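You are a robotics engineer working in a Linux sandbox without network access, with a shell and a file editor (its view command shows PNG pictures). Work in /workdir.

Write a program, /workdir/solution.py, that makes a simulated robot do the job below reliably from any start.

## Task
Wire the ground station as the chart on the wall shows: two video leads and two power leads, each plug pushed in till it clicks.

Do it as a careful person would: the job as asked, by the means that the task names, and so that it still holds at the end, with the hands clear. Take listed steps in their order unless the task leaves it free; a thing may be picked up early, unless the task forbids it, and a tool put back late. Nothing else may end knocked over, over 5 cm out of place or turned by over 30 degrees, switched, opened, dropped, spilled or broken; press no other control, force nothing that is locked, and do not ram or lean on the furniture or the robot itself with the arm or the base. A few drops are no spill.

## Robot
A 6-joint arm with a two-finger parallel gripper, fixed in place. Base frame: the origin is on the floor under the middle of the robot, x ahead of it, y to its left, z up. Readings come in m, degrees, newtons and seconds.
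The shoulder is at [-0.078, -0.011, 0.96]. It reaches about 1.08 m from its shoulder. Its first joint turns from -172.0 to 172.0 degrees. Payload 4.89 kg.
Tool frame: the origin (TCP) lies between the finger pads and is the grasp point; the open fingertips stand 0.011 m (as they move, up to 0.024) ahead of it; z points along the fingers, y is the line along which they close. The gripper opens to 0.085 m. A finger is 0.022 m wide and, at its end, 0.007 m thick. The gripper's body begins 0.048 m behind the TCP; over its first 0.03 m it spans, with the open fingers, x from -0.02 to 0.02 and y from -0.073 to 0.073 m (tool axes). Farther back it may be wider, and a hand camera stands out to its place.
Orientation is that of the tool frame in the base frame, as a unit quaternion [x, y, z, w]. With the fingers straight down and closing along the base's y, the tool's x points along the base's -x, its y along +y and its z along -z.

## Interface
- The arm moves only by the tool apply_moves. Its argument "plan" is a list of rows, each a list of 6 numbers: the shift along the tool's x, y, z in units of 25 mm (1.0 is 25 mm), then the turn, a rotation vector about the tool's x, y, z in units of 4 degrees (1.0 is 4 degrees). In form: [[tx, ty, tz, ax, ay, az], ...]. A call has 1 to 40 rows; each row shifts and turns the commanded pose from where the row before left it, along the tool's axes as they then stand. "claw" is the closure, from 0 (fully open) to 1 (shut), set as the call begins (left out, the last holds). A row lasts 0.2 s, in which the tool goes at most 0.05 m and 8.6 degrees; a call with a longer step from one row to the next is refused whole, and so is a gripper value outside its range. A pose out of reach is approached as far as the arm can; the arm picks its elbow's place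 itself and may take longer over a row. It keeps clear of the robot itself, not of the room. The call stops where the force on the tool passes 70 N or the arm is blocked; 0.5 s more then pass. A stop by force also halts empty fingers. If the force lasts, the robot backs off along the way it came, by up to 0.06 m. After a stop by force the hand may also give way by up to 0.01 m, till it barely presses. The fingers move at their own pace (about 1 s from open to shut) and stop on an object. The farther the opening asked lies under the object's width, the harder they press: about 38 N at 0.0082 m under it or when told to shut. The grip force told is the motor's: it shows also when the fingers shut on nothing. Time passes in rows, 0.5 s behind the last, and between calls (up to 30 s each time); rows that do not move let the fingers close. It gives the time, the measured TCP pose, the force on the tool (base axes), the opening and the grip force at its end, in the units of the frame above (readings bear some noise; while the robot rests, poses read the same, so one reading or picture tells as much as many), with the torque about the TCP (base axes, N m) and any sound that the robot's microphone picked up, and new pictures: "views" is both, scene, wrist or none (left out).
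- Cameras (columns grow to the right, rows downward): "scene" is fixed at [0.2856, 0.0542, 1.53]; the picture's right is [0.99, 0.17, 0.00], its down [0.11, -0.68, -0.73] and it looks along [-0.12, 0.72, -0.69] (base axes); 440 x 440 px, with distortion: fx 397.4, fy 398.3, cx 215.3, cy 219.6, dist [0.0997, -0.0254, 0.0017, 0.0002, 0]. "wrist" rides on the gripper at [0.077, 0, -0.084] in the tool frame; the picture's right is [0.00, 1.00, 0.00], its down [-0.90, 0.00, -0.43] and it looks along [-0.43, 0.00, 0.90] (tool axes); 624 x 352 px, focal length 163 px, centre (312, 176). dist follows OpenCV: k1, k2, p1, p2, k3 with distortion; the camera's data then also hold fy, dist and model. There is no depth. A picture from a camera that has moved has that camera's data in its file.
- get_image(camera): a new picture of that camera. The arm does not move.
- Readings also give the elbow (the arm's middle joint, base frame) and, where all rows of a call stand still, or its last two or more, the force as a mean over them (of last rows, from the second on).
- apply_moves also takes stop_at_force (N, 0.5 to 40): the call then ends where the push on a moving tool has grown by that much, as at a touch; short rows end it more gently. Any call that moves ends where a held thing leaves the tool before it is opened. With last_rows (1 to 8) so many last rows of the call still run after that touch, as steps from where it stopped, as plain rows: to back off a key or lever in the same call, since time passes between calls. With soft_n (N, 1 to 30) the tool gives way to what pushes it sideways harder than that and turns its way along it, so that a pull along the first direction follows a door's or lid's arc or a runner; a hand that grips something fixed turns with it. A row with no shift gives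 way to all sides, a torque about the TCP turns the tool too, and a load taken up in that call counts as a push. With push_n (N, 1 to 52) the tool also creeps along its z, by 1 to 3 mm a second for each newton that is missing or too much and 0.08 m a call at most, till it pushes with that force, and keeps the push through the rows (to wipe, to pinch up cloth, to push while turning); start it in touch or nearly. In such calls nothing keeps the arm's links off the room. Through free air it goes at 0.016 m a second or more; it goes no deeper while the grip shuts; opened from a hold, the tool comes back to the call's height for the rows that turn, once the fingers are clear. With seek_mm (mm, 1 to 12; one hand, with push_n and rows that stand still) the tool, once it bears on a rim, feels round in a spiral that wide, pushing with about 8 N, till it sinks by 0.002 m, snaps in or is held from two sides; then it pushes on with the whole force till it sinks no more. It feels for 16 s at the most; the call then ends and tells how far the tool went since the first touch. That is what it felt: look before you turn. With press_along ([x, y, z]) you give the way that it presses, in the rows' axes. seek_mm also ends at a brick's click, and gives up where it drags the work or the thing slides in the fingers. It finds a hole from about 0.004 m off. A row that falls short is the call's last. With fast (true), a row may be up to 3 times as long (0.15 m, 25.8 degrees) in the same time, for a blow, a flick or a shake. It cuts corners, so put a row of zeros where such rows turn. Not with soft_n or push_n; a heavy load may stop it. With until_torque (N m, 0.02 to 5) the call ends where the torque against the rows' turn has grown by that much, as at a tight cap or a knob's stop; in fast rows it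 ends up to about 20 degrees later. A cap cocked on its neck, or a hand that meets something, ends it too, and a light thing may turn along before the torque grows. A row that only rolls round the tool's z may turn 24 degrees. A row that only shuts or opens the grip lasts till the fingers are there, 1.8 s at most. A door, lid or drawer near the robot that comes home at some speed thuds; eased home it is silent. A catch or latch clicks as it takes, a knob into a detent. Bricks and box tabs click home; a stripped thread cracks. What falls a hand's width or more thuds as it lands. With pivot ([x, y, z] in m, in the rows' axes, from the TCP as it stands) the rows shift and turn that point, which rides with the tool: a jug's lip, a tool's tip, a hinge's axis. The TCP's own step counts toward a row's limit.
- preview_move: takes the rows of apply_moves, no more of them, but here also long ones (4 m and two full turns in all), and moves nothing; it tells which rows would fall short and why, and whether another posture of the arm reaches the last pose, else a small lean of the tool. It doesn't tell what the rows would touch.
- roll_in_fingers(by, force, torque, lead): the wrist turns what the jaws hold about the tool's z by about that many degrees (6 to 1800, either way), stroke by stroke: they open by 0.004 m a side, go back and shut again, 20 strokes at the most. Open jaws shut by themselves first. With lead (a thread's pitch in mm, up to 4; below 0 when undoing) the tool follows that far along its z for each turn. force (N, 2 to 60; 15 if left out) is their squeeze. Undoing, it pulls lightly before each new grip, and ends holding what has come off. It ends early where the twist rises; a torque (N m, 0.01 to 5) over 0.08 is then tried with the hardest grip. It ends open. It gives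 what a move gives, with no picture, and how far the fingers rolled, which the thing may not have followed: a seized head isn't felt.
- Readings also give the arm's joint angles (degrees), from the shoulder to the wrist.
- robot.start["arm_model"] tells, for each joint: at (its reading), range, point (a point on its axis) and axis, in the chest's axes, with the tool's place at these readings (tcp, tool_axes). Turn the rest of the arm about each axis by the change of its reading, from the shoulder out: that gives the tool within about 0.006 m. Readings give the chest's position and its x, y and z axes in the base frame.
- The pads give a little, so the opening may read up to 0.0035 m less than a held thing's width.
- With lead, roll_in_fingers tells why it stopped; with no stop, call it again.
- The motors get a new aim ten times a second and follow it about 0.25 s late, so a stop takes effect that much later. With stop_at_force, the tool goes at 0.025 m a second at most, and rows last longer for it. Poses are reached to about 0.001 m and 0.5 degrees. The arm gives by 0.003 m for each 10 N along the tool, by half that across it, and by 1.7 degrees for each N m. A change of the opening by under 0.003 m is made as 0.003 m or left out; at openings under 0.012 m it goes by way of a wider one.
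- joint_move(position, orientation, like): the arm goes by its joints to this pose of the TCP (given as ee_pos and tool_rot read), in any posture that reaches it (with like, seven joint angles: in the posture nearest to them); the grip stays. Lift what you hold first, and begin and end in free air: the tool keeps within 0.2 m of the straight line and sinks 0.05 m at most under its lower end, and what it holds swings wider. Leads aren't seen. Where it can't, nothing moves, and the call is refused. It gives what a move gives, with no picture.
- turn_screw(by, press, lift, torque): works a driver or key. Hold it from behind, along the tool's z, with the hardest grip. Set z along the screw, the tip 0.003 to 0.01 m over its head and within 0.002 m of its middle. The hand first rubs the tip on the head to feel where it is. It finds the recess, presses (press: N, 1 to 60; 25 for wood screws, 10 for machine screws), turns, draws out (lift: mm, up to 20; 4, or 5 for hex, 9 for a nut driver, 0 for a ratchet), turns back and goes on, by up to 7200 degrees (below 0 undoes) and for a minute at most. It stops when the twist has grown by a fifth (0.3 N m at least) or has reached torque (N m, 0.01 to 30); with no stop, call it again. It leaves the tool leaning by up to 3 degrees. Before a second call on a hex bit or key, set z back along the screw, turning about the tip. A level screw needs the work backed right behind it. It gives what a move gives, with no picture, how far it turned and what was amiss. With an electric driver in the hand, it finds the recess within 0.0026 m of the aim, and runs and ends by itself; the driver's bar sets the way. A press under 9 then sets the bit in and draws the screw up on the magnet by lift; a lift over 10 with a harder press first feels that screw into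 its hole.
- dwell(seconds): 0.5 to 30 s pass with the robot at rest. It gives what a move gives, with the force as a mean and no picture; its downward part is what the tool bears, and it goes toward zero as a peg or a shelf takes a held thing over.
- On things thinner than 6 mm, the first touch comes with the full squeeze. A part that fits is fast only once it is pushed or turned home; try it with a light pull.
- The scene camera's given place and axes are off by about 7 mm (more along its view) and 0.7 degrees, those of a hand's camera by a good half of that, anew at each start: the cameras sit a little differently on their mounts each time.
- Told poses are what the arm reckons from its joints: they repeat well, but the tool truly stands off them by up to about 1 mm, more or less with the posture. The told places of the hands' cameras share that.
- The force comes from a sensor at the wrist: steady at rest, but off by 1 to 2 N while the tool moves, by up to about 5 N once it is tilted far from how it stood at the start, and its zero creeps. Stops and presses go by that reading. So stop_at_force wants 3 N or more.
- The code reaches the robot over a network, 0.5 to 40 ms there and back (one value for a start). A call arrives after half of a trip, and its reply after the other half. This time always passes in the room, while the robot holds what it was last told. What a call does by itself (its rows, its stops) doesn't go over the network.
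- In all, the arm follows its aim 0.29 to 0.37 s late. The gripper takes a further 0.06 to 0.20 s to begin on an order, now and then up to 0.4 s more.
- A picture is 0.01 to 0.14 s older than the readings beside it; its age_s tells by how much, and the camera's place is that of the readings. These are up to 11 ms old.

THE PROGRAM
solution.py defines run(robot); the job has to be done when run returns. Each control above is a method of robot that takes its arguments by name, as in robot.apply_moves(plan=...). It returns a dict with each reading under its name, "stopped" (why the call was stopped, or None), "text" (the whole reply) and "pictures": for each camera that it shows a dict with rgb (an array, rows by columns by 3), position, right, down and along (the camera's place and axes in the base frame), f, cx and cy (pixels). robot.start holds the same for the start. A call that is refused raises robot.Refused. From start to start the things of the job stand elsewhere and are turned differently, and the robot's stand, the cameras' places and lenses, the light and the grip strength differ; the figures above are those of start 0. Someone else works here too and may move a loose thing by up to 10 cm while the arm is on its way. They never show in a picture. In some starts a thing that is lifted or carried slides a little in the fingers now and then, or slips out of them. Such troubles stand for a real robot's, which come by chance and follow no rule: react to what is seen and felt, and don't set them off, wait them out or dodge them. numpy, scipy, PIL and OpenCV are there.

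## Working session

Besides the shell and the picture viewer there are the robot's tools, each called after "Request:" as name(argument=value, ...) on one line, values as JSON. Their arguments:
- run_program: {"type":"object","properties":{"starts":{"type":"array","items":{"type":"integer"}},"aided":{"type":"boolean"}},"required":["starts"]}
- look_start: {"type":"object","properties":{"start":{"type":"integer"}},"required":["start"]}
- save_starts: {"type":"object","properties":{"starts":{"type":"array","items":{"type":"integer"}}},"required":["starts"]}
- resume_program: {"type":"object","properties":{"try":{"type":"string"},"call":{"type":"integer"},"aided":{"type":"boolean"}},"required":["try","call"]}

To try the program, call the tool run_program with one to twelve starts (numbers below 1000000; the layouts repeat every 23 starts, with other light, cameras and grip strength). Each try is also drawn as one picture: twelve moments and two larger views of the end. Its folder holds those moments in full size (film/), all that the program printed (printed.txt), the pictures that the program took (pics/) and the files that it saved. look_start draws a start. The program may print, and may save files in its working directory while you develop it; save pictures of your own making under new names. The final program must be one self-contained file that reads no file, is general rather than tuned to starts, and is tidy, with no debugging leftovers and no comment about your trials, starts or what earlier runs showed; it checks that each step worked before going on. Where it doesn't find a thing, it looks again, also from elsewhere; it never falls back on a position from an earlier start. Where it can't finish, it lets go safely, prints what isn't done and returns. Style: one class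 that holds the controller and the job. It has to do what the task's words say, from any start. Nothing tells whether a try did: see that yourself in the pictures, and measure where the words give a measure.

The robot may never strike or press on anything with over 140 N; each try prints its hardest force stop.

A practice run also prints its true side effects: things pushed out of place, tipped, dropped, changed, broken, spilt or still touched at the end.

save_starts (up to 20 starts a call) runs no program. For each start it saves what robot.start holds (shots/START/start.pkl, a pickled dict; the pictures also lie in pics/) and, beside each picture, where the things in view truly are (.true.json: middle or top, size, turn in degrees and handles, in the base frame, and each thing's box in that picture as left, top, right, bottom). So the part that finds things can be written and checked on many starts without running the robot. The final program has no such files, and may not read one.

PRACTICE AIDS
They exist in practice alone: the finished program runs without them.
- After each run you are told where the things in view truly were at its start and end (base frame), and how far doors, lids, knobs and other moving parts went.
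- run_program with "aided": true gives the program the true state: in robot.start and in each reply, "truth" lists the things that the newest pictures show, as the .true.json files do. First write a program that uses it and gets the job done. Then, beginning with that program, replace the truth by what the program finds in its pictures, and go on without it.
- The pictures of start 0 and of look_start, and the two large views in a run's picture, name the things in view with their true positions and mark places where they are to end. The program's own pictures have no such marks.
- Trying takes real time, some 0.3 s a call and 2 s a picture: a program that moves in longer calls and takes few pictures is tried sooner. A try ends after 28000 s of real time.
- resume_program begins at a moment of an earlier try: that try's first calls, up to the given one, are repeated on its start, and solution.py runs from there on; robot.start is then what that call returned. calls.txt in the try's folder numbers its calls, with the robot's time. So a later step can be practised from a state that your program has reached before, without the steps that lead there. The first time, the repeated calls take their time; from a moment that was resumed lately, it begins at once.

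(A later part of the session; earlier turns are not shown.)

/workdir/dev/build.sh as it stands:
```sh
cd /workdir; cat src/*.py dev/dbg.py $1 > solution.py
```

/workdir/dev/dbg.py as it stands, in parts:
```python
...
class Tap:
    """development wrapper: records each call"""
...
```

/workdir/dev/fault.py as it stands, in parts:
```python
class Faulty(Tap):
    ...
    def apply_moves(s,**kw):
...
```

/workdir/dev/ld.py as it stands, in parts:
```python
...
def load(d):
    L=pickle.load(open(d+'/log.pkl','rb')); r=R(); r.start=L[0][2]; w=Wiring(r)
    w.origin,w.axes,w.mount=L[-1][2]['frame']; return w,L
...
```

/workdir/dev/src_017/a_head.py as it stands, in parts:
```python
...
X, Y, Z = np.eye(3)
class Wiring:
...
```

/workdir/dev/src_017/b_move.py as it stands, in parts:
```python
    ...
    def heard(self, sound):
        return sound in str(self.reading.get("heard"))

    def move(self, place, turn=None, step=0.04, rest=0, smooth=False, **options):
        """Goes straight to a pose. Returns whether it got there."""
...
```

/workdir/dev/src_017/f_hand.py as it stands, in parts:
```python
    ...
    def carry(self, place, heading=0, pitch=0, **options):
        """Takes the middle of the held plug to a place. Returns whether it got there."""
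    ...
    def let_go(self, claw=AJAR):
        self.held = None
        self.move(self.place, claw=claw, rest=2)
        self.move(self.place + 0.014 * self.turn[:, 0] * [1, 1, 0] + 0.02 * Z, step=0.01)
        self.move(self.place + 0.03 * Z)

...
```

View /workdir/runs/017_start106/film.png

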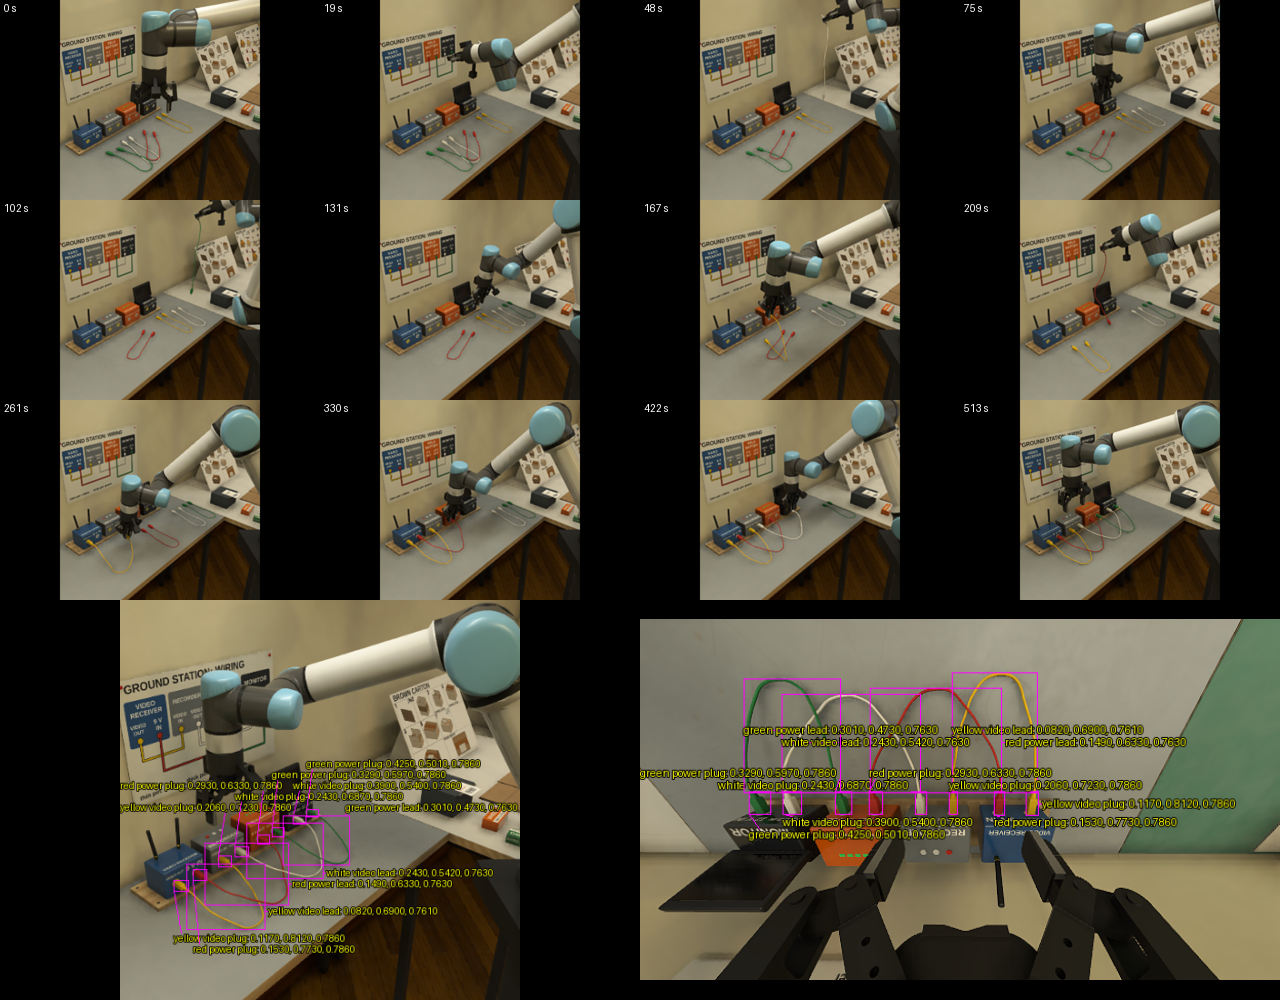

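```bash
cd /workdir && for s in 100 105 106; do echo == $s; n=$(grep -n -m1 "TROUBLE missed" runs/017_start$s/trace.txt | cut -d: -f1); sed -n "$((n-11)),$((n+52))p" runs/017_start$s/trace.txt | grep -E "close|'claw': 1|: 18|depth|: 24|: 34" | cut -c1-125; done; grep -B3 -A3 SHORT runs/017_start10[01]/trace.txt | cut -c20-150
```

```text
== 100
  #85 apply t=196 p=[ 74.4 -91.4  27.1] hd=-1.2 tilt=12.0 F=[-1.1 -0.6  0.2] w=13.3 {'claw': 1} 3  
  #90 apply t=204 p=[  0.7 -28.   67.4] hd=0.0 tilt=11.9 F=[ 2.2 -7.3  1.2] w=13.3 {'stop_at_force': 18} 8  
   depth [0.9 7.1 0.3]
  #91 apply t=206 p=[  0.9 -27.8  67.5] hd=0.1 tilt=11.7 F=[ 1.2 -5.   0.7] w=12.9 {'stop_at_force': 24} 6 stopped in row 6: 
   depth [  0.9 -20.7  46.9]
  #92 apply t=208 p=[  0.9 -27.5  67.5] hd=0.1 tilt=11.5 F=[ 0.8 -5.7  1.7] w=12.9 {'stop_at_force': 34} 8 stopped in row 8: 
   depth [  0.8 -20.5  46.8]
  #97 apply t=215 p=[ -0.2 -38.6  62.1] hd=-0.0 tilt=24.5 F=[-1.1 -1.7 -0.9] w=12.9 {'stop_at_force': 18} 7 stopped in row 7:
   depth [-0.3  0.8 -3. ]
  #102 apply t=222 p=[  0.5 -27.5  68.7] hd=-0.1 tilt=11.3 F=[ 2.1 -6.6 -2.4] w=12.9 {'stop_at_force': 18} 8  
   depth [0.6 7.3 1.5]
  #103 apply t=224 p=[  0.7 -25.4  68.7] hd=0.2 tilt=11.1 F=[-0.8 -2.4  1.9] w=12.9 {'stop_at_force': 24} 6 stopped in row 6:
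   depth [  0.7 -18.6  48. ]
  #104 apply t=226 p=[  0.6 -25.2  68.5] hd=0.0 tilt=10.9 F=[ 0.9 -5.1  2.6] w=12.9 {'stop_at_force': 34} 7 stopped in row 7:
   depth [  0.6 -18.5  47.8]
  #109 apply t=234 p=[  0.1 -34.6  64.6] hd=0.2 tilt=11.6 F=[-1.2 -1.9  0.1] w=12.9 {'stop_at_force': 18} 8 stopped in row 8:
   depth [ 0.1  0.4 -2.6]
  #114 apply t=240 p=[  0.1 -29.   68.3] hd=0.2 tilt=-0.9 F=[-0.4 -2.8 -0.2] w=12.9 {'stop_at_force': 18} 8 stopped in row 8:
   depth [0.  1.4 0.1]
  #119 apply t=247 p=[  1.  -27.5  68.2] hd=0.0 tilt=11.8 F=[-2.9 -6.4  1.2] w=12.9 {'stop_at_force': 18} 8  
   depth [0.9 7.6 1.1]
  #120 apply t=250 p=[  0.8 -25.   68.4] hd=0.2 tilt=11.6 F=[-3.  -4.1  0.7] w=12.9 {'stop_at_force': 24} 6 stopped in row 6:
   depth [  0.8 -18.   47.7]
  #121 apply t=252 p=[  0.7 -20.5  67.8] hd=-0.1 tilt=11.3 F=[  0.1 -27.6   3.2] w=12.9 {'stop_at_force': 34} 7  snap
   depth [  0.8 -13.6  47.1]
   close yellow [138.5 -87.4   6.5 -25.    0. ] 0.99
== 105
  #122 apply t=255 p=[ 139.2 -103.9   27.1] hd=-22.3 tilt=11.9 F=[-0.1  0.5  1.2] w=13.3 {'claw': 1} 3  
  #127 apply t=263 p=[125.8 -28.7  65.5] hd=0.1 tilt=11.8 F=[ 1.  -3.7 -1.1] w=12.7 {'stop_at_force': 18} 7  
   depth [ 0.8  6.2 -1.6]
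  #128 apply t=264 p=[125.9 -24.7  66. ] hd=0.1 tilt=11.6 F=[-0.1  0.9  0.8] w=12.7 {'stop_at_force': 24} 7 stopped in row 6:
   depth [125.9 -17.8  45.4]
  #129 apply t=266 p=[125.6 -21.9  66. ] hd=-0.0 tilt=11.7 F=[0.3 3.5 0.6] w=12.7 {'stop_at_force': 34} 6 stopped in row 6: t
   depth [125.7 -14.9  45.4]
  #134 apply t=273 p=[125.1 -38.2  63.1] hd=0.3 tilt=25.2 F=[-0.3 -1.6  1.9] w=12.7 {'stop_at_force': 18} 8 stopped in row 8:
   depth [ 0.1  1.3 -1.9]
  #139 apply t=279 p=[125.3 -34.4  70.7] hd=-0.0 tilt=11.9 F=[-0.1 -0.8  0.4] w=12.7 {'stop_at_force': 18} 7 stopped in row 7
   depth [0.3 0.6 3.6]
  #144 apply t=285 p=[125.  -34.4  64.1] hd=-0.2 tilt=11.7 F=[-0.2 -1.5  0.4] w=12.7 {'stop_at_force': 18} 7 stopped in row 7
   depth [ 0.1  0.5 -3. ]
  #149 apply t=291 p=[124.8 -29.   68.1] hd=0.1 tilt=-0.5 F=[-0.4 -1.9  0.5] w=12.7 {'stop_at_force': 18} 8 stopped in row 8:
   depth [-0.3  1.4 -0. ]
  #154 apply t=298 p=[126.4 -27.3  67.4] hd=0.4 tilt=11.8 F=[-1.8 -2.   1.4] w=12.7 {'stop_at_force': 18} 8  
   depth [1.4 7.6 0.3]
  #155 apply t=299 p=[125.9 -20.   67.5] hd=0.1 tilt=11.2 F=[ -1.3 -15.    2.7] w=12.7 {'stop_at_force': 24} 6  snap
   depth [125.9 -13.3  46.8]
   close red [265.1 -85.1   6.5  -0.6   0. ] 0.98
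  #164 apply t=313 p=[265.  -92.3  27.6] hd=-0.6 tilt=12.4 F=[-0.1  0.5  2. ] w=13.3 {'claw': 1} 3  
== 106
  #182 apply t=382 p=[ 480.2 -106.8   27.1] hd=-77.3 tilt=12.0 F=[ 0.9 -0.1 -0.1] w=12.8 {'claw': 1} 3  
  #187 apply t=392 p=[384.5 -28.9  65.7] hd=0.0 tilt=11.5 F=[-1.8 -6.6 -4.4] w=12.8 {'stop_at_force': 18} 8  
   depth [-0.5  6.3 -1.5]
  #188 apply t=394 p=[384.3 -23.9  66.5] hd=0.1 tilt=10.6 F=[-0.8 -0.7 -1. ] w=12.8 {'stop_at_force': 24} 7 stopped in row 7:
   depth [384.4 -17.1  45.7]
  #189 apply t=396 p=[384.3 -23.9  66.4] hd=0.1 tilt=10.6 F=[  1.3 -32.6   7.9] w=12.8 {'stop_at_force': 34} 6  
   depth [384.3 -17.   45.6]
  #194 apply t=404 p=[385.5 -38.3  63.1] hd=-0.0 tilt=25.0 F=[-0.3 -1.3 -0.5] w=12.8 {'stop_at_force': 18} 8 stopped in row 8
   depth [ 0.5  1.5 -1.8]
  #199 apply t=410 p=[385.  -34.1  69.6] hd=0.0 tilt=11.6 F=[ 0.1 -2.1 -2.3] w=12.8 {'stop_at_force': 18} 7 stopped in row 7:
   depth [0.1 1.1 2.5]
  #204 apply t=416 p=[385.5 -34.1  64.4] hd=-0.1 tilt=11.3 F=[-0.4 -1.1 -0.6] w=12.8 {'stop_at_force': 18} 7 stopped in row 7
   depth [ 0.5  1.  -2.8]
  #209 apply t=422 p=[385.  -29.3  68.3] hd=-0.2 tilt=-0.5 F=[ 0.4 -3.   0. ] w=12.8 {'stop_at_force': 18} 7 stopped in row 7
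   depth [-0.   1.4  0.1]
  #214 apply t=429 p=[387.7 -34.2  66.8] hd=0.2 tilt=11.6 F=[ 0.1 -1.1 -0.6] w=12.8 {'stop_at_force': 18} 8 stopped in row 8:
   depth [ 2.7  1.  -0.3]
  #219 apply t=434 p=[383.8 -27.6  67.5] hd=-0.6 tilt=11.8 F=[ 3.9 -3.  -0.2] w=12.8 {'stop_at_force': 18} 7  
   depth [-0.9  7.7  0.4]
  #220 apply t=436 p=[384.3 -20.2  67.7] hd=0.0 tilt=11.4 F=[  5.  -14.1   2.9] w=12.8 {'stop_at_force': 24} 6  snap
   depth [384.4 -13.1  47. ]
race.txt-  #2 apply t=1 p=[ 423.  -249.2  345.7] hd=-36.3 tilt=6.8 F=[-0.4 -0.4  0.2] w=9.6 {'views': 'wrist', 'claw': 1} 8  
race.txt:      SHORT [-203.  -21.  -66.]
race.txt-  #3 apply t=4 p=[ 220.6 -109.9  139.7] hd=-0.0 tilt=34.9 F=[-1.1 -0.4 -0.2] w=0.0 {'views': 'wrist'} 10  
race.txt-  #4 apply t=6 p=[ 50.  -69.6 100.6] hd=-35.3 tilt=29.9 F=[-0.8 -1.5 -0.6] w=0.0 {'views': 'wrist'} 6  
race.txt-  #5 apply t=8 p=[110.  -39.   80.3] hd=0.2 tilt=20.2 F=[-1.1 -0.5 -0.5] w=0.0 {'views': 'wrist'} 6  

race.txt-  #2 apply t=2 p=[ 330.  -232.9  311.2] hd=-11.9 tilt=21.8 F=[ 1.6  0.  -0.3] w=0.0 {'views': 'wrist', 'claw': 1} 12  
race.txt:      SHORT [-110.  -37.  -31.]
race.txt-  #3 apply t=4 p=[ 220.1 -109.9  140.1] hd=0.1 tilt=34.9 F=[ 1.6  0.3 -0.6] w=0.0 {'views': 'wrist'} 6  
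race.txt-  #4 apply t=7 p=[ 49.8 -70.4  99.6] hd=-35.4 tilt=30.3 F=[ 2.2 -0.1 -1.1] w=0.0 {'views': 'wrist'} 6  
race.txt-  #5 apply t=9 p=[110.  -39.   80.8] hd=0.2 tilt=20.0 F=[ 1.2  0.1 -0.1] w=0.0 {'views': 'wrist'} 6  
```

```bash
cd /workdir && cat dev/ld.py; sed -n 88,94p runs/017_start100/calls.txt | cut -c1-220; cat > dev/pr.py <<'E'
from ld import *
import glob
from scipy.spatial.transform import Rotation
for d in sorted(glob.glob(sys.argv[1])):
    L=pickle.load(open(d+'/log.pkl','rb')); out=[]
    for i,(n,kw,o) in enumerate(L):
        if kw.get('stop_at_force')==18:
            org,ax,_=o['frame']; p=lambda o:(np.array(o['ee_pos'])-org)@ax*1000
            dp=p(o)-p(L[i-1][2]); F=(np.array(o['force'])-L[i-1][2]['force'])@ax; T=(np.array(o['torque'])-L[i-1][2]['torque'])@ax
            nx=L[i+1][2]; ok='snap' in str(nx.get('heard'))+str(o.get('heard'))
            if dp[1]>8: out.append('%s(%.1f %.1f|%.0f %.0f %.0f|%d)'%('' if ok else '**',dp[0],dp[2],*F,-(np.array(nx['force'])@ax)[1]))
    print(d[-3:],' '.join(out))
E
python3 dev/pr.py 'runs/017_*'
```

```text
import sys,pickle,glob,time,importlib; sys.path.insert(0,'/workdir')
import numpy as np, cv2
from solution import *
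class R: pass
def load(d):
    L=pickle.load(open(d+'/log.pkl','rb')); r=R(); r.start=L[0][2]; w=Wiring(r)
    w.origin,w.axes,w.mount=L[-1][2]['frame']; return w,L
def data():
    D=sorted(glob.glob('runs/008_*')+glob.glob('runs/009_*')+glob.glob('runs/010_*'),key=lambda d:int(d.split('start')[1]))
    for d in D: yield (int(d.split('start')[1]),*load(d))
def pics(L,tag): return [o['pictures']['wrist'] for n,k,o in L if o.get('tag')==tag and 'wrist' in o.get('pictures',{})]
def truth(w,o):
    out=[]
    for x in o.get('truth',[]):
        if 'plug' in x['name']:
            c=(np.array(x['centre'])-w.origin)@w.axes; hd=(x['yaw']-np.degrees(np.arctan2(w.axes[1,0],w.axes[0,0]))+180)%360-180
            if 'video' in x['name']: c=c-0.002*w.way(hd)
            out.append((x['name'].split()[0],c,hd))
    return out
def tile(ims,cols,out='v/a.png'):
    ims=[np.ascontiguousarray(np.clip(i,0,255).astype(np.uint8)) for i in ims]
    ims+= [ims[0]*0]*(-len(ims)%cols)
    cv2.imwrite(out,np.vstack([np.hstack(ims[i:i+cols]) for i in range(0,len(ims),cols)])[...,::-1])
def label(i,t):
    i=np.ascontiguousarray(np.clip(i,0,255).astype(np.uint8)); cv2.putText(i,str(t),(3,14),0,0.5,(255,0,255),1); return i
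88 201.0 s apply_moves
89 202.1 s apply_moves
90 204.5 s apply_moves
91 206.3 s apply_moves
92 208.5 s apply_moves
93 210.0 s apply_moves
94 210.9 s apply_moves
100 **(0.6 0.8|3 -6 2|5) **(0.3 -0.7|3 -6 -2|2) **(-1.9 1.5|-2 -6 1|4) (0.9 0.1|3 -6 1|20) (0.4 0.3|4 -10 0|20) (0.3 -0.6|4 -12 2|28) (0.6 -0.6|0 -4 2|18) (1.1 0.4|1 -4 -0|15) (0.6 -1.3|4 -12 2|27) (0.3 0.0|4 -11 1|23)
101 (-0.8 0.3|-1 -3 -0|15) (-0.5 -0.4|-0 -4 0|15) (-1.4 -0.1|-0 -10 0|20) (-0.5 -0.8|-0 -10 2|22) (-0.2 0.0|-4 -3 -3|14) (-0.7 -0.1|-0 -3 -2|13) (-0.5 -0.3|-1 -12 0|24) (-0.3 -0.4|-1 -12 2|22)
102 (-0.1 -0.9|0 -3 -0|20) (0.1 -1.0|-0 -4 -1|18) (0.7 0.4|3 -9 1|21) (0.4 -0.4|2 -11 3|21) (0.7 0.0|2 -2 -2|19) (0.1 -0.8|2 -5 -2|11) (0.7 -0.4|2 -13 0|27) (0.4 -0.2|1 -9 2|20)
103 (-0.3 -1.3|-1 -4 -1|19) (-0.3 -1.3|-0 -3 -1|15) (-0.5 -1.0|2 -12 2|26) (-1.0 -1.1|1 -11 2|23) (-0.7 -0.4|-1 -3 -1|15) (0.1 -1.0|-1 -6 -1|20) (-0.5 0.4|0 -11 1|29) (-1.3 -1.3|-0 -12 2|25)
104 (0.6 0.2|-0 -4 -1|19) (-0.1 -0.6|0 -4 -1|17) (-0.7 -0.6|-0 -11 1|24) (-0.8 0.8|2 -11 -0|25) (-0.8 -1.0|-0 -5 -2|17) (-0.8 -0.3|1 -4 1|15) (0.6 1.0|-1 -13 -0|26) (-0.5 0.3|-0 -12 0|25)
105 (0.3 -0.2|2 -4 -1|17) **(0.8 -1.8|0 -5 -2|0) (-1.0 0.7|-2 -3 1|14) (0.1 0.0|6 -12 3|22) (1.1 -1.4|2 -11 1|24) (0.9 -0.9|1 -2 -1|16) (0.3 -0.5|2 -6 2|16) (0.5 -0.2|2 -11 1|27) (0.3 -0.2|1 -12 1|26)
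106 (-0.5 0.3|-1 -3 -2|18) (-1.0 -1.1|-1 -4 0|15) (-0.2 -0.5|-1 -12 -1|22) (-0.3 -0.4|-3 -10 2|24) (-1.1 -0.8|-0 -5 0|17) **(-0.2 -0.9|-1 -6 -4|0) (1.1 0.1|4 -2 0|14) (-1.3 -0.7|1 -13 4|29) (-1.0 0.3|-2 -10 1|24)
107 (-0.0 -1.0|2 -4 1|16) (0.1 -0.2|1 -3 1|16) (0.1 -0.8|1 -11 2|23) (0.3 -0.5|2 -14 3|26) (0.1 -0.3|-1 -4 1|19) (-0.2 -0.6|-1 -6 -0|18) (0.8 0.2|0 -14 2|28) (-0.4 0.2|1 -10 -0|22)
108 (0.8 -0.4|1 -5 -1|17) (-0.0 -1.0|1 -3 -1|16) (-0.2 0.3|1 -10 1|23) (-0.3 0.3|1 -12 -1|25) (-0.0 0.0|-0 -4 -1|18) (-0.1 -1.1|-1 -2 -1|14) (0.1 -0.3|1 -13 2|31) (-0.1 -0.4|0 -9 1|24)
109 (-0.0 -0.7|1 -3 -1|17) (0.1 -1.3|1 -6 -1|22) (-0.3 -0.6|3 -13 2|23) (0.2 -1.1|1 -13 3|28) (-0.2 0.2|0 -5 1|18) (-0.1 -1.3|1 -3 1|14) (-0.7 -0.1|3 -14 3|27) (-0.1 -0.6|-1 -12 3|27)
110 (-1.0 -0.8|-1 -4 -0|17) (-0.6 -0.6|-1 -3 -2|17) (-0.6 0.1|1 -8 1|18) (-0.7 0.1|-1 -10 1|24) (-0.6 0.0|-1 -2 0|16) (-0.2 -0.8|-1 -3 -0|12) (-0.5 0.1|-1 -13 0|30) (-0.6 -0.6|-0 -9 -0|19)
111 (-0.1 0.2|1 -4 0|18) (-0.1 -0.9|1 -4 0|16) (0.5 0.2|1 -10 -0|22) (0.6 -0.9|1 -12 3|27) (-0.1 -0.6|1 -4 -2|17) (0.4 -0.4|-1 -3 -2|16) (0.4 -0.6|2 -12 2|29) (0.1 -0.5|-0 -11 3|28)
```

```bash
cd /workdir && cat > dev/res.py <<'E'
import glob
def resumed(robot,pats=('017_start100','017_start105','017_start106','016_start2')):
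    t=Tap(robot); w=Wiring(t); t.w=w
    for d in pats:
        for n,kw,o in pickle.load(open('/workdir/runs/%s/log.pkl'%d,'rb'))[1:]:
            if 'ee_pos' in o and np.abs(np.array(o['ee_pos'])-robot.start['ee_pos']).max()<0.0008 and abs(o['clock']-robot.start['clock'])<3:
                w.origin,w.axes,w.mount=o['frame']
    w.wiring={'yellow':[0,2],'red':[1,4],'white':[3,6],'green':[5,7]}
    return t,w
def say(w,tag):
    o=w.reading; R=w.turn
    s=''
    if 'truth' in o and o.get('pictures'):
        P=[x for x in o['truth'] if 'plug' in x['name']]; x=min(P,key=lambda x:np.linalg.norm(np.array(x['centre'])-o['ee_pos']))
        s='true %s yaw %s tilt %s'%(((np.array(x['centre'])-w.origin)@w.axes*1000).round(1),x.get('yaw'),x.get('tilt'))
    print(tag,(w.place*1000).round(1),'tilt %.1f'%np.degrees(np.arcsin(-R[2,0])),'F',(np.array(o['force'])@w.axes).round(1),'T',(np.array(o['torque'])@w.axes).round(2),o.get('heard',''),(o['stopped'] or '')[:70],s)
E
cat > dev/e7.py <<'E'
def run(robot):
    t,w=resumed(robot); w.held=np.array([-0.0026,0,0.021])
    w.reading=t.apply_moves(plan=[[0]*6],views='wrist'); say(w,'before')
    w.move(w.place+0.014*Y,step=0.002,stop_at_force=18,views='wrist'); say(w,'probe')
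    along=(Y@w.turn).tolist()
    w.reading=t.apply_moves(plan=[[0]*6]*8,push_n=26,press_along=along,views='wrist'); say(w,'push'); print(w.reading['text'][-250:])
E
sh dev/build.sh "dev/res.py dev/e7.py"
```

```text
(no output)
```

Request:
resume_program(try="017_start100", call=89, aided=true)

```text
start 100: the program ran to its end; ended at 208 s after 3 calls; force stops 0; side effects: vid yellow lead a is still touched; picture: runs/018_start100/film.png
truly, at the start (base frame, m): yellow video lead middle [0.23, 0.346, 0.744]; yellow video plug middle [0.312, 0.432, 0.746], turned -53.0 degrees; yellow video plug middle [0.339, 0.394, 0.746], turned -57.0 degrees; white video lead middle [0.056, 0.623, 0.743]; white video plug middle [0.15, 0.695, 0.746], turned -64.0 degrees; white video plug middle [0.17, 0.654, 0.746], turned -64.0 degrees; red power lead middle [0.199, 0.413, 0.743]; red power plug middle [0.197, 0.53, 0.746], turned -11.0 degrees; red power plug middle [0.242, 0.521, 0.746], turned -11.0 degrees; green power lead middle [-0.018, 0.662, 0.743]; green power plug middle [0.041, 0.762, 0.746], turned -42.0 degrees; green power plug middle [0.076, 0.731, 0.746], turned -42.0 degrees
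truly, at the end (base frame, m): yellow video lead middle [0.043, 0.679, 0.754]; yellow video plug middle [0.113, 0.807, 0.788], turned -45.0 degrees; yellow video plug middle [0.162, 0.661, 0.746], turned -58.0 degrees; white video lead middle [0.353, 0.302, 0.743]; white video plug middle [0.427, 0.4, 0.746], turned -46.0 degrees; white video plug middle [0.453, 0.356, 0.746], turned -50.0 degrees; red power lead middle [0.199, 0.413, 0.743]; red power plug middle [0.197, 0.53, 0.746], turned -11.0 degrees; red power plug middle [0.242, 0.521, 0.746], turned -11.0 degrees; green power lead middle [0.43, 0.231, 0.743]
before [  0.2 -40.5  66.5] tilt 11.8 F [-0.9 -1.2 -0.4] T [ 0.16 -0.15 -0.02]   true [  0.6 -32.3  47.1] yaw -45.0 tilt 85
probe [  0.7 -27.6  67.8] tilt 11.7 F [ 1.3 -6.9  2. ] T [ 0.16 -0.15 -0.08]   true [  0.6 -19.6  48.1] yaw -45.0 tilt 85
push [  0.6 -27.2  68.1] tilt 11.0 F [  6.  -27.1   6.1] T [-0.14 -0.25 -0.18]   true [  1.3 -18.8  48.1] yaw -45.0 tilt 85
9.1, 50.1, 0.0, 71.1, 130.0, 96.7, 33.6]
elbow: [0.1151, 0.321, 1.233]
joints allow a turn about the tool's z of: [140.0, -200.0]
chest position: [-0.0003, -0.0005, 0.9599]
chest axes: [[1.0, 0.0, 0.0004], [0.0, 1.0, 0.0007], [-0.0004, -0.0007, 1.0]]
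```

```bash
cd /workdir && cat > dev/e7.py <<'E'
def run(robot):
    t,w=resumed(robot); w.held=np.array([-0.0026,0,0.021])
    w.reading=t.apply_moves(plan=[[0]*6],views='wrist'); say(w,'before')
    w.move(w.place+0.014*Y,step=0.002,stop_at_force=18,views='wrist'); say(w,'probe')
    for lean in (0,6,-6,12):
        if lean: w.carry(w.plug_place,0,lean,views='wrist'); say(w,'lean %d'%lean)
        if w.heard('snap'): break
        w.carry(w.plug_place*[1,0,1]-0.009*Y,0,lean,step=0.002,stop_at_force=26,views='wrist'); say(w,'push')
        if w.heard('snap'): break
    w.let_go(); w.reading=t.apply_moves(plan=[[0]*6],views='wrist'); say(w,'end')
E
sh dev/build.sh "dev/res.py dev/e7.py"
```

```text
(no output)
```

Request:
resume_program(try="017_start100", call=89, aided=true)

```text
start 100: the program ran to its end; ended at 216 s after 9 calls; force stops 0; side effects: none; picture: runs/019_start100/film.png
truly, at the start (base frame, m): yellow video lead middle [0.23, 0.346, 0.744]; yellow video plug middle [0.312, 0.432, 0.746], turned -53.0 degrees; yellow video plug middle [0.339, 0.394, 0.746], turned -57.0 degrees; white video lead middle [0.056, 0.623, 0.743]; white video plug middle [0.15, 0.695, 0.746], turned -64.0 degrees; white video plug middle [0.17, 0.654, 0.746], turned -64.0 degrees; red power lead middle [0.199, 0.413, 0.743]; red power plug middle [0.197, 0.53, 0.746], turned -11.0 degrees; red power plug middle [0.242, 0.521, 0.746], turned -11.0 degrees; green power lead middle [-0.018, 0.662, 0.743]; green power plug middle [0.041, 0.762, 0.746], turned -42.0 degrees; green power plug middle [0.076, 0.731, 0.746], turned -42.0 degrees
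truly, at the end (base frame, m): yellow video lead middle [0.045, 0.683, 0.751]; yellow video plug middle [0.117, 0.812, 0.786], turned -45.0 degrees; yellow video plug middle [0.162, 0.661, 0.746], turned -58.0 degrees; white video lead middle [0.353, 0.302, 0.743]; white video plug middle [0.427, 0.4, 0.746], turned -46.0 degrees; white video plug middle [0.453, 0.356, 0.746], turned -50.0 degrees; red power lead middle [0.199, 0.413, 0.743]; red power plug middle [0.197, 0.53, 0.746], turned -11.0 degrees; red power plug middle [0.242, 0.521, 0.746], turned -11.0 degrees; green power lead middle [0.43, 0.231, 0.743]
before [  0.2 -40.5  66.5] tilt 11.8 F [-0.8 -1.1 -0.1] T [ 0.13 -0.12  0.  ]   true [  0.6 -32.3  47.1] yaw -45.0 tilt 85
probe [  0.7 -27.6  67.8] tilt 11.7 F [ 2.7 -8.1  2.4] T [ 0.22 -0.19 -0.2 ]   true [  1.3 -18.8  48.1] yaw -45.0 tilt 85
push [  0.6 -27.2  67.9] tilt 11.2 F [ 1.  -6.2  1.7] T [ 0.21 -0.11 -0.04]  stopped in row 6: the force on the tool changed by as much as was aske true [  1.3 -18.8  48.1] yaw -45.0 tilt 85
lean 6 [  0.8 -29.1  63.5] tilt 18.4 F [ 1.6 -1.8 -4.5] T [-0.1  -0.17 -0.11]   true [  1.3 -18.8  45.1] yaw -45.0 tilt 92
push [  0.8 -22.9  64.4] tilt 17.6 F [  3.3 -17.   -1.9] T [-0.33 -0.28 -0.19] snap  true [  0.6 -12.5  46.1] yaw -45.0 tilt 91
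end [  0.1 -31.2 115.8] tilt 18.6 F [-0.7 -0.3 -0.3] T [ 0.06 -0.11 -0.04]   true [  0.6 -12.5  46.1] yaw -45.0 tilt 91
```

Request:
resume_program(try="017_start105", call=126, aided=true)

```text
start 105: the program ran to its end; ended at 279 s after 13 calls; force stops 0; side effects: none; picture: runs/020_start105/film.png
truly, at the start (base frame, m): yellow video lead middle [0.412, 0.453, 0.743]; yellow video plug middle [0.473, 0.555, 0.746], turned -42.0 degrees; yellow video plug middle [0.507, 0.524, 0.746], turned -42.0 degrees; white video lead middle [0.258, 0.588, 0.744]; white video plug middle [0.261, 0.7, 0.746], turned -17.0 degrees; white video plug middle [0.31, 0.701, 0.746], turned -20.0 degrees; red power lead middle [0.293, 0.558, 0.744]; red power plug middle [0.378, 0.639, 0.746], turned -56.0 degrees; red power plug middle [0.402, 0.599, 0.746], turned -58.0 degrees; green power lead middle [0.126, 0.673, 0.743]; green power plug middle [0.192, 0.768, 0.746], turned -46.0 degrees; green power plug middle [0.224, 0.735, 0.746], turned -46.0 degrees
truly, at the end (base frame, m): yellow video lead middle [0.221, 0.759, 0.763]; yellow video plug middle [0.259, 0.882, 0.786], turned -45.0 degrees; yellow video plug middle [0.344, 0.791, 0.786], turned -45.0 degrees; white video lead middle [0.497, 0.369, 0.743]; white video plug middle [0.569, 0.47, 0.746], turned -45.0 degrees; white video plug middle [0.594, 0.426, 0.746], turned -44.0 degrees; red power lead middle [0.321, 0.546, 0.743]; red power plug middle [0.394, 0.643, 0.746], turned -46.0 degrees; red power plug middle [0.419, 0.601, 0.746], turned -50.0 degrees; green power lead middle [0.572, 0.3, 0.743]; green power plug middle [0.642, 0.393, 0.746], turned -47.0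 degrees
before [125.3 -40.   67.3] tilt 11.7 F [0.4 1.1 1.2] T [-0.17  0.03  0.01]   true [123.9 -31.3  46.7] yaw -45.0 tilt 93
probe [126.  -26.7  66.1] tilt 11.3 F [-0.1 -2.2 -1.6] T [-0.35 -0.06 -0.01]   true [125.3 -18.6  45.7] yaw -45.0 tilt 93
push [126.  -24.2  66.1] tilt 11.4 F [ 0.1 -0.8  0. ] T [-0.22 -0.02 -0.01]  stopped in row 6: the force on the tool changed by as much as was aske true [125.3 -15.8  45.7] yaw -45.0 tilt 93
lean 6 [126.  -26.6  64.8] tilt 17.9 F [ 1.1  1.2 -2.4] T [-0.63 -0.11 -0.01]   true [125.3 -15.8  44.7] yaw -45.0 tilt 95
push [125.5 -26.2  65.5] tilt 17.0 F [ 0.6 -0.5  0.8] T [-0.35 -0.04 -0.01]  stopped in row 5: the force on the tool changed by as much as was aske true [125.3 -15.8  45.7] yaw -45.0 tilt 94
lean -6 [125.7 -22.6  69.7] tilt 7.2 F [ 2.4 -5.8  7. ] T [ 0.29 -0.09 -0.19]   true [125.3 -15.8  48.7] yaw -45.0 tilt 85
push [125.7 -21.9  69.3] tilt 5.5 F [ 0.9 -5.9  3.3] T [ 0.06 -0.01 -0.03]  stopped in row 5: the force on the tool changed by as much as was aske true [125.3 -15.8  47.7] yaw -45.0 tilt 86
lean 12 [125.9 -28.1  63.4] tilt 23.6 F [-1.1  0.6  0.6] T [-0.68 -0.01 -0.03]   true [125.3 -15.8  44.7] yaw -45.0 tilt 95
push [125.8 -28.   63.4] tilt 23.6 F [-0.9  1.2  1.5] T [-0.71 -0.04  0.  ]  stopped in row 5: the force on the tool changed by as much as was aske true [125.3 -15.8  44.7] yaw -45.0 tilt 95
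end [125.7 -40.5 113.7] tilt 24.2 F [-1.1  0.9  0.9] T [-0.16 -0.19 -0.07]   true [125.3 -15.8  46.7] yaw -45.0 tilt 91
```

Request:
resume_program(try="017_start106", call=186, aided=true)

```text
start 106: the program ran to its end; ended at 404 s after 10 calls; force stops 0; side effects: none; picture: runs/021_start106/film.png
truly, at the start (base frame, m): yellow video lead middle [0.302, 0.391, 0.743]; yellow video plug middle [0.368, 0.49, 0.746], turned -45.0 degrees; yellow video plug middle [0.4, 0.458, 0.746], turned -45.0 degrees; white video lead middle [0.088, 0.573, 0.743]; white video plug middle [0.158, 0.666, 0.746], turned -44.0 degrees; white video plug middle [0.19, 0.636, 0.746], turned -52.0 degrees; red power lead middle [0.114, 0.536, 0.745]; red power plug middle [0.236, 0.569, 0.746], turned -79.0 degrees; red power plug middle [0.219, 0.52, 0.746], turned -80.0 degrees; green power lead middle [0.033, 0.61, 0.744]; green power plug middle [0.086, 0.725, 0.746], turned -29.0 degrees; green power plug middle [0.11, 0.68, 0.746], turned -27.0 degrees
truly, at the end (base frame, m): yellow video lead middle [0.082, 0.69, 0.761]; yellow video plug middle [0.117, 0.812, 0.786], turned -45.0 degrees; yellow video plug middle [0.206, 0.723, 0.786], turned -45.0 degrees; white video lead middle [0.243, 0.541, 0.763]; white video plug middle [0.243, 0.687, 0.786], turned -45.0 degrees; white video plug middle [0.389, 0.539, 0.786], turned -45.0 degrees; red power lead middle [0.149, 0.632, 0.763]; red power plug middle [0.153, 0.773, 0.786], turned -45.0 degrees; red power plug middle [0.293, 0.633, 0.786], turned -45.0 degrees; green power lead middle [0.43, 0.23, 0.743]; green power plug middle [0.503, 0.323, 0.746], turned -46.0 degrees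; green power plug middle [0.529, 0.287, 0.746], turned -48.0 degrees
before [384.6 -40.7  66.4] tilt 11.8 F [-0.4 -0.6 -0.8] T [ 0.11 -0.08  0.  ]   true [384.3 -33.   45.2] yaw -45.0 tilt 95
probe [384.4 -28.1  66. ] tilt 11.4 F [-0.1 -4.5 -3.1] T [-0.01  0.05  0.06]   true [384.3 -20.3  44.2] yaw -45.0 tilt 94
push [384.3 -23.5  66.6] tilt 10.4 F [-0.3 -1.3  2. ] T [-0.08 -0.06  0.  ]  stopped in row 7: the force on the tool changed by as much as was aske true [384.3 -16.1  45.2] yaw -45.0 tilt 93
lean 6 [384.5 -26.   65.4] tilt 17.3 F [-0.1 -0.6  0.2] T [-0.4   0.02  0.09]   true [384.3 -16.1  44.2] yaw -45.0 tilt 95
push [384.4 -26.1  65.3] tilt 17.9 F [  2.4 -23.3   3.5] T [-0.71 -0.04  0.03]   true [384.3 -16.1  44.2] yaw -45.0 tilt 95
lean -6 [384.5 -18.3  68.8] tilt 7.8 F [  1.1 -16.1   7.7] T [ 0.12 -0.08  0.01] snap  true [384.3 -13.2  47.2] yaw -45.0 tilt 87
end [384.8 -27.2 116.6] tilt 7.1 F [ 0.4 -0.4 -0.9] T [0.06 0.02 0.03]   true [384.3 -13.2  46.2] yaw -45.0 tilt 89
```

Request:
resume_program(try="016_start2", call=224, aided=true)

```text
start 2: the program ran to its end; ended at 543 s after 12 calls; force stops 0; side effects: none; picture: runs/022_start2/film.png
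truly, at the start (base frame, m): yellow video lead middle [0.247, 0.397, 0.743]; yellow video plug middle [0.301, 0.502, 0.746], turned -38.0 degrees; yellow video plug middle [0.337, 0.474, 0.746], turned -38.0 degrees; white video lead middle [0.079, 0.643, 0.743]; white video plug middle [0.149, 0.738, 0.746], turned -47.0 degrees; white video plug middle [0.18, 0.704, 0.746], turned -47.0 degrees; red power lead middle [0.189, 0.591, 0.743]; red power plug middle [0.246, 0.693, 0.746], turned -40.0 degrees; red power plug middle [0.281, 0.663, 0.746], turned -40.0 degrees; green power lead middle [-0.044, 0.711, 0.743]; green power plug middle [0.052, 0.776, 0.746], turned -67.0 degrees; green power plug middle [0.07, 0.733, 0.746], turned -67.0 degrees
truly, at the end (base frame, m): yellow video lead middle [0.083, 0.76, 0.762]; yellow video plug middle [0.117, 0.882, 0.786], turned -45.0 degrees; yellow video plug middle [0.206, 0.794, 0.786], turned -45.0 degrees; white video lead middle [0.24, 0.594, 0.757]; white video plug middle [0.385, 0.479, 0.746], turned 60.0 degrees; white video plug middle [0.242, 0.757, 0.786], turned -45.0 degrees; red power lead middle [0.16, 0.696, 0.767]; red power plug middle [0.152, 0.844, 0.785], turned -45.0 degrees; red power plug middle [0.293, 0.704, 0.786], turned -45.0 degrees; green power lead middle [0.43, 0.303, 0.743]; green power plug middle [0.503, 0.395, 0.746], turned -46.0 degrees; green power plug middle [0.529, 0.359, 0.746], turned -48.0 degrees
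truly, parts that move: brown carton left top flap turns from 90 (shut) to 0 (open) degrees: 0 at the start, 0 to 0 on the way, 0 at the end
before [176.6 -38.7  68.9] tilt 11.9 F [ 0.2 -0.2  0.2] T [0.04 0.   0.02]   true [176.2 -33.5  47.9] yaw -45.0 tilt 81
probe [176.4 -31.5  68.8] tilt 11.3 F [-0.2 -1.2  0. ] T [ 0.04 -0.06  0.01]  stopped in row 7: the force on the tool changed by as much as was aske true [176.2 -26.4  47.9] yaw -45.0 tilt 80
push [176.2 -31.6  68.7] tilt 11.8 F [ 0.1 -2.   0.2] T [-0.01 -0.03  0.01]  stopped in row 6: the force on the tool changed by as much as was aske true [176.2 -26.4  47.9] yaw -45.0 tilt 81
lean 6 [177.1 -32.9  67.8] tilt 18.6 F [ 2.6 -0.9 -0.5] T [-0.08  0.01 -0.03]   true [176.9 -24.3  46.9] yaw -45.0 tilt 88
push [177.3 -25.2  67.8] tilt 17.4 F [ 4.1 -3.8  0.1] T [ 0.06  0.01 -0.03]  stopped in row 8: the force on the tool changed by as much as was aske true [176.9 -17.2  46.9] yaw -45.0 tilt 86
lean -6 [177.3 -21.3  69.7] tilt 7.4 F [ 3.5 -6.2 -0.5] T [ 0.49 -0.04 -0.05]   true [176.9 -17.2  47.9] yaw -45.0 tilt 84
push [177.1 -20.6  69.5] tilt 5.0 F [  6.5 -22.9   3.3] T [ 0.06 -0.14 -0.07]   true [176.9 -17.2  47.9] yaw -45.0 tilt 84
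lean 12 [177.3 -21.9  63.5] tilt 22.7 F [ 3.3 -8.3 -3.8] T [-0.65 -0.   -0.06] snap  true [176.9 -13.   43.9] yaw -45.0 tilt 97
end [177.1 -32.7 116.9] tilt 24.2 F [ 1.1 -0.4  0.4] T [0.04 0.11 0.07]   true [176.9 -13.   45.9] yaw -45.0 tilt 91
```

```bash
cd /workdir && cat > dev/e7.py <<'E'
def run(robot):
    t,w=resumed(robot); w.held=np.array([-0.0026,0,0.021])
    w.move(w.place+0.014*Y,step=0.002,stop_at_force=18)
    w.carry(w.plug_place*[1,0,1]-0.009*Y,0,0,step=0.002,stop_at_force=24,views='wrist'); say(w,'push')
    for lean in (-3,0,3,6,9,6,3):
        if w.heard('snap'): break
        w.carry(w.plug_place,0,lean,rest=4,push_n=26,press_along=(Y@w.turn).tolist(),views='wrist'); say(w,'lean %d'%lean)
    w.let_go(); w.reading=t.apply_moves(plan=[[0]*6],views='wrist'); say(w,'end')
E
sh dev/build.sh "dev/res.py dev/e7.py"
```

```text
(no output)
```

Request:
resume_program(try="017_start100", call=89, aided=true)

```text
start 100: the program ran to its end; ended at 217 s after 9 calls; force stops 0; side effects: none; picture: runs/023_start100/film.png
truly, at the start (base frame, m): yellow video lead middle [0.23, 0.346, 0.744]; yellow video plug middle [0.312, 0.432, 0.746], turned -53.0 degrees; yellow video plug middle [0.339, 0.394, 0.746], turned -57.0 degrees; white video lead middle [0.056, 0.623, 0.743]; white video plug middle [0.15, 0.695, 0.746], turned -64.0 degrees; white video plug middle [0.17, 0.654, 0.746], turned -64.0 degrees; red power lead middle [0.199, 0.413, 0.743]; red power plug middle [0.197, 0.53, 0.746], turned -11.0 degrees; red power plug middle [0.242, 0.521, 0.746], turned -11.0 degrees; green power lead middle [-0.018, 0.662, 0.743]; green power plug middle [0.041, 0.762, 0.746], turned -42.0 degrees; green power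 plug middle [0.076, 0.731, 0.746], turned -42.0 degrees
truly, at the end (base frame, m): yellow video lead middle [0.045, 0.684, 0.752]; yellow video plug middle [0.117, 0.812, 0.786], turned -45.0 degrees; yellow video plug middle [0.162, 0.661, 0.746], turned -60.0 degrees; white video lead middle [0.353, 0.302, 0.743]; white video plug middle [0.427, 0.4, 0.746], turned -46.0 degrees; white video plug middle [0.453, 0.356, 0.746], turned -50.0 degrees; red power lead middle [0.199, 0.413, 0.743]; red power plug middle [0.197, 0.53, 0.746], turned -11.0 degrees; red power plug middle [0.242, 0.521, 0.746], turned -11.0 degrees; green power lead middle [0.43, 0.231, 0.743]; green power plug middle [0.502, 0.323, 0.746], turned -46.0 degrees
push [  0.7 -27.2  67.7] tilt 11.3 F [ 1.3 -5.4  1.8] T [ 0.16 -0.08 -0.03]  stopped in row 6: the force on the tool changed by as much as was aske true [  1.3 -18.8  48.1] yaw -45.0 tilt 85
lean -3 [  0.5 -26.8  68.5] tilt 9.2 F [  3.8 -25.    6.4] T [-0.03 -0.24 -0.22]   true [  1.3 -18.8  49.1] yaw -45.0 tilt 83
lean 0 [  0.7 -26.3  67. ] tilt 11.5 F [  4.8 -25.5   3.9] T [-0.26 -0.21 -0.17]   true [  0.6 -18.1  48.1] yaw -45.0 tilt 86
lean 3 [  0.5 -21.8  65.5] tilt 14.7 F [  5.2 -25.4   1.1] T [-0.19 -0.22 -0.17] snap  true [  0.6 -12.5  46.1] yaw -45.0 tilt 89
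end [ -0.1 -27.6 116.5] tilt 16.0 F [-1.3 -0.4 -0.3] T [ 0.08 -0.18 -0.04]   true [  0.6 -12.5  46.1] yaw -45.0 tilt 89
```

Request:
resume_program(try="017_start105", call=126, aided=true)

```text
start 105: the program ran to its end; ended at 269 s after 6 calls; force stops 0; side effects: none; picture: runs/024_start105/film.png
truly, at the start (base frame, m): yellow video lead middle [0.412, 0.453, 0.743]; yellow video plug middle [0.473, 0.555, 0.746], turned -42.0 degrees; yellow video plug middle [0.507, 0.524, 0.746], turned -42.0 degrees; white video lead middle [0.258, 0.588, 0.744]; white video plug middle [0.261, 0.7, 0.746], turned -17.0 degrees; white video plug middle [0.31, 0.701, 0.746], turned -20.0 degrees; red power lead middle [0.293, 0.558, 0.744]; red power plug middle [0.378, 0.639, 0.746], turned -56.0 degrees; red power plug middle [0.402, 0.599, 0.746], turned -58.0 degrees; green power lead middle [0.126, 0.673, 0.743]; green power plug middle [0.192, 0.768, 0.746], turned -46.0 degrees; green power plug middle [0.224, 0.735, 0.746], turned -46.0 degrees
truly, at the end (base frame, m): yellow video lead middle [0.223, 0.761, 0.763]; yellow video plug middle [0.259, 0.882, 0.786], turned -45.0 degrees; yellow video plug middle [0.347, 0.794, 0.785], turned -45.0 degrees; white video lead middle [0.497, 0.369, 0.743]; white video plug middle [0.569, 0.47, 0.746], turned -45.0 degrees; white video plug middle [0.594, 0.426, 0.746], turned -44.0 degrees; red power lead middle [0.321, 0.546, 0.743]; red power plug middle [0.394, 0.643, 0.746], turned -46.0 degrees; red power plug middle [0.419, 0.601, 0.746], turned -50.0 degrees; green power lead middle [0.572, 0.3, 0.743]; green power plug middle [0.642, 0.393, 0.746], turned -47.0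 degrees
push [125.7 -20.2  65.7] tilt 11.7 F [0.1 3.3 0.1] T [-0.19 -0.08  0.02] snap stopped in row 6: the force on the tool changed by as much as was aske true [125.3 -11.5  45.7] yaw -45.0 tilt 93
end [125.8 -36.1 117.2] tilt 12.4 F [-0.1  1.2  1. ] T [-0.18 -0.04 -0.01]   true [125.3 -11.5  45.7] yaw -45.0 tilt 92
```

Request:
resume_program(try="016_start2", call=248, aided=true)

```text
start 2: the program ran to its end; ended at 608 s after 13 calls; force stops 0; side effects: none; picture: runs/025_start2/film.png
truly, at the start (base frame, m): yellow video lead middle [0.247, 0.397, 0.743]; yellow video plug middle [0.301, 0.502, 0.746], turned -38.0 degrees; yellow video plug middle [0.337, 0.474, 0.746], turned -38.0 degrees; white video lead middle [0.079, 0.643, 0.743]; white video plug middle [0.149, 0.738, 0.746], turned -47.0 degrees; white video plug middle [0.18, 0.704, 0.746], turned -47.0 degrees; red power lead middle [0.189, 0.591, 0.743]; red power plug middle [0.246, 0.693, 0.746], turned -40.0 degrees; red power plug middle [0.281, 0.663, 0.746], turned -40.0 degrees; green power lead middle [-0.044, 0.711, 0.743]; green power plug middle [0.052, 0.776, 0.746], turned -67.0 degrees; green power plug middle [0.07, 0.733, 0.746], turned -67.0 degrees
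truly, at the end (base frame, m): yellow video lead middle [0.083, 0.761, 0.762]; yellow video plug middle [0.117, 0.882, 0.786], turned -45.0 degrees; yellow video plug middle [0.206, 0.794, 0.786], turned -45.0 degrees; white video lead middle [0.226, 0.597, 0.757]; white video plug middle [0.371, 0.489, 0.746], turned 63.0 degrees; white video plug middle [0.238, 0.753, 0.785], turned -45.0 degrees; red power lead middle [0.161, 0.696, 0.768]; red power plug middle [0.152, 0.844, 0.785], turned -45.0 degrees; red power plug middle [0.293, 0.704, 0.786], turned -45.0 degrees; green power lead middle [0.43, 0.303, 0.743]; green power plug middle [0.503, 0.395, 0.746], turned -46.0 degrees; green power plug middle [0.529, 0.359, 0.746], turned -48.0 degrees
push [177.1 -27.8  70.5] tilt 10.5 F [ 1.8 -4.6  3.1] T [ 0.13 -0.06 -0.02]  stopped in row 7: the force on the tool changed by as much as was aske true [176.9 -21.5  51.9] yaw -45.0 tilt 75
lean -3 [177.1 -26.8  71.4] tilt 8.2 F [  3.1 -24.7   8.8] T [-0.25 -0.09 -0.08]   true [176.9 -21.5  52.9] yaw -45.0 tilt 73
lean 0 [176.7 -28.1  70. ] tilt 11.4 F [  4.9 -27.9   6.9] T [-0.42 -0.06 -0.09]   true [176.9 -21.5  51.9] yaw -46.0 tilt 76
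lean 3 [177.  -28.6  68.1] tilt 15.1 F [  5.1 -26.3   2.9] T [-0.32 -0.05 -0.07]   true [176.9 -21.5  49.9] yaw -45.0 tilt 80
lean 6 [177.  -28.6  66.6] tilt 17.7 F [  4.6 -25.7   1.2] T [-0.33 -0.07 -0.09]   true [176.9 -20.1  48.9] yaw -45.0 tilt 83
lean 9 [177.2 -27.2  64.7] tilt 21.2 F [  4.3 -24.7  -2.1] T [-0.4  -0.01 -0.04]   true [176.9 -17.2  46.9] yaw -45.0 tilt 86
lean 6 [177.1 -26.2  65.8] tilt 18.5 F [  4.5 -24.6  -1.5] T [-0.04 -0.   -0.04]   true [176.9 -17.2  47.9] yaw -45.0 tilt 84
lean 3 [177.1 -24.8  66.2] tilt 15.0 F [  5.  -25.3  -0.3] T [-0.04 -0.03 -0.04]   true [176.9 -17.2  47.9] yaw -45.0 tilt 84
end [177.3 -30.3 119.1] tilt 15.9 F [ 0.4 -0.6  0.4] T [0.08 0.02 0.01]   true [176.9 -18.7  44.9] yaw -45.0 tilt 91
```

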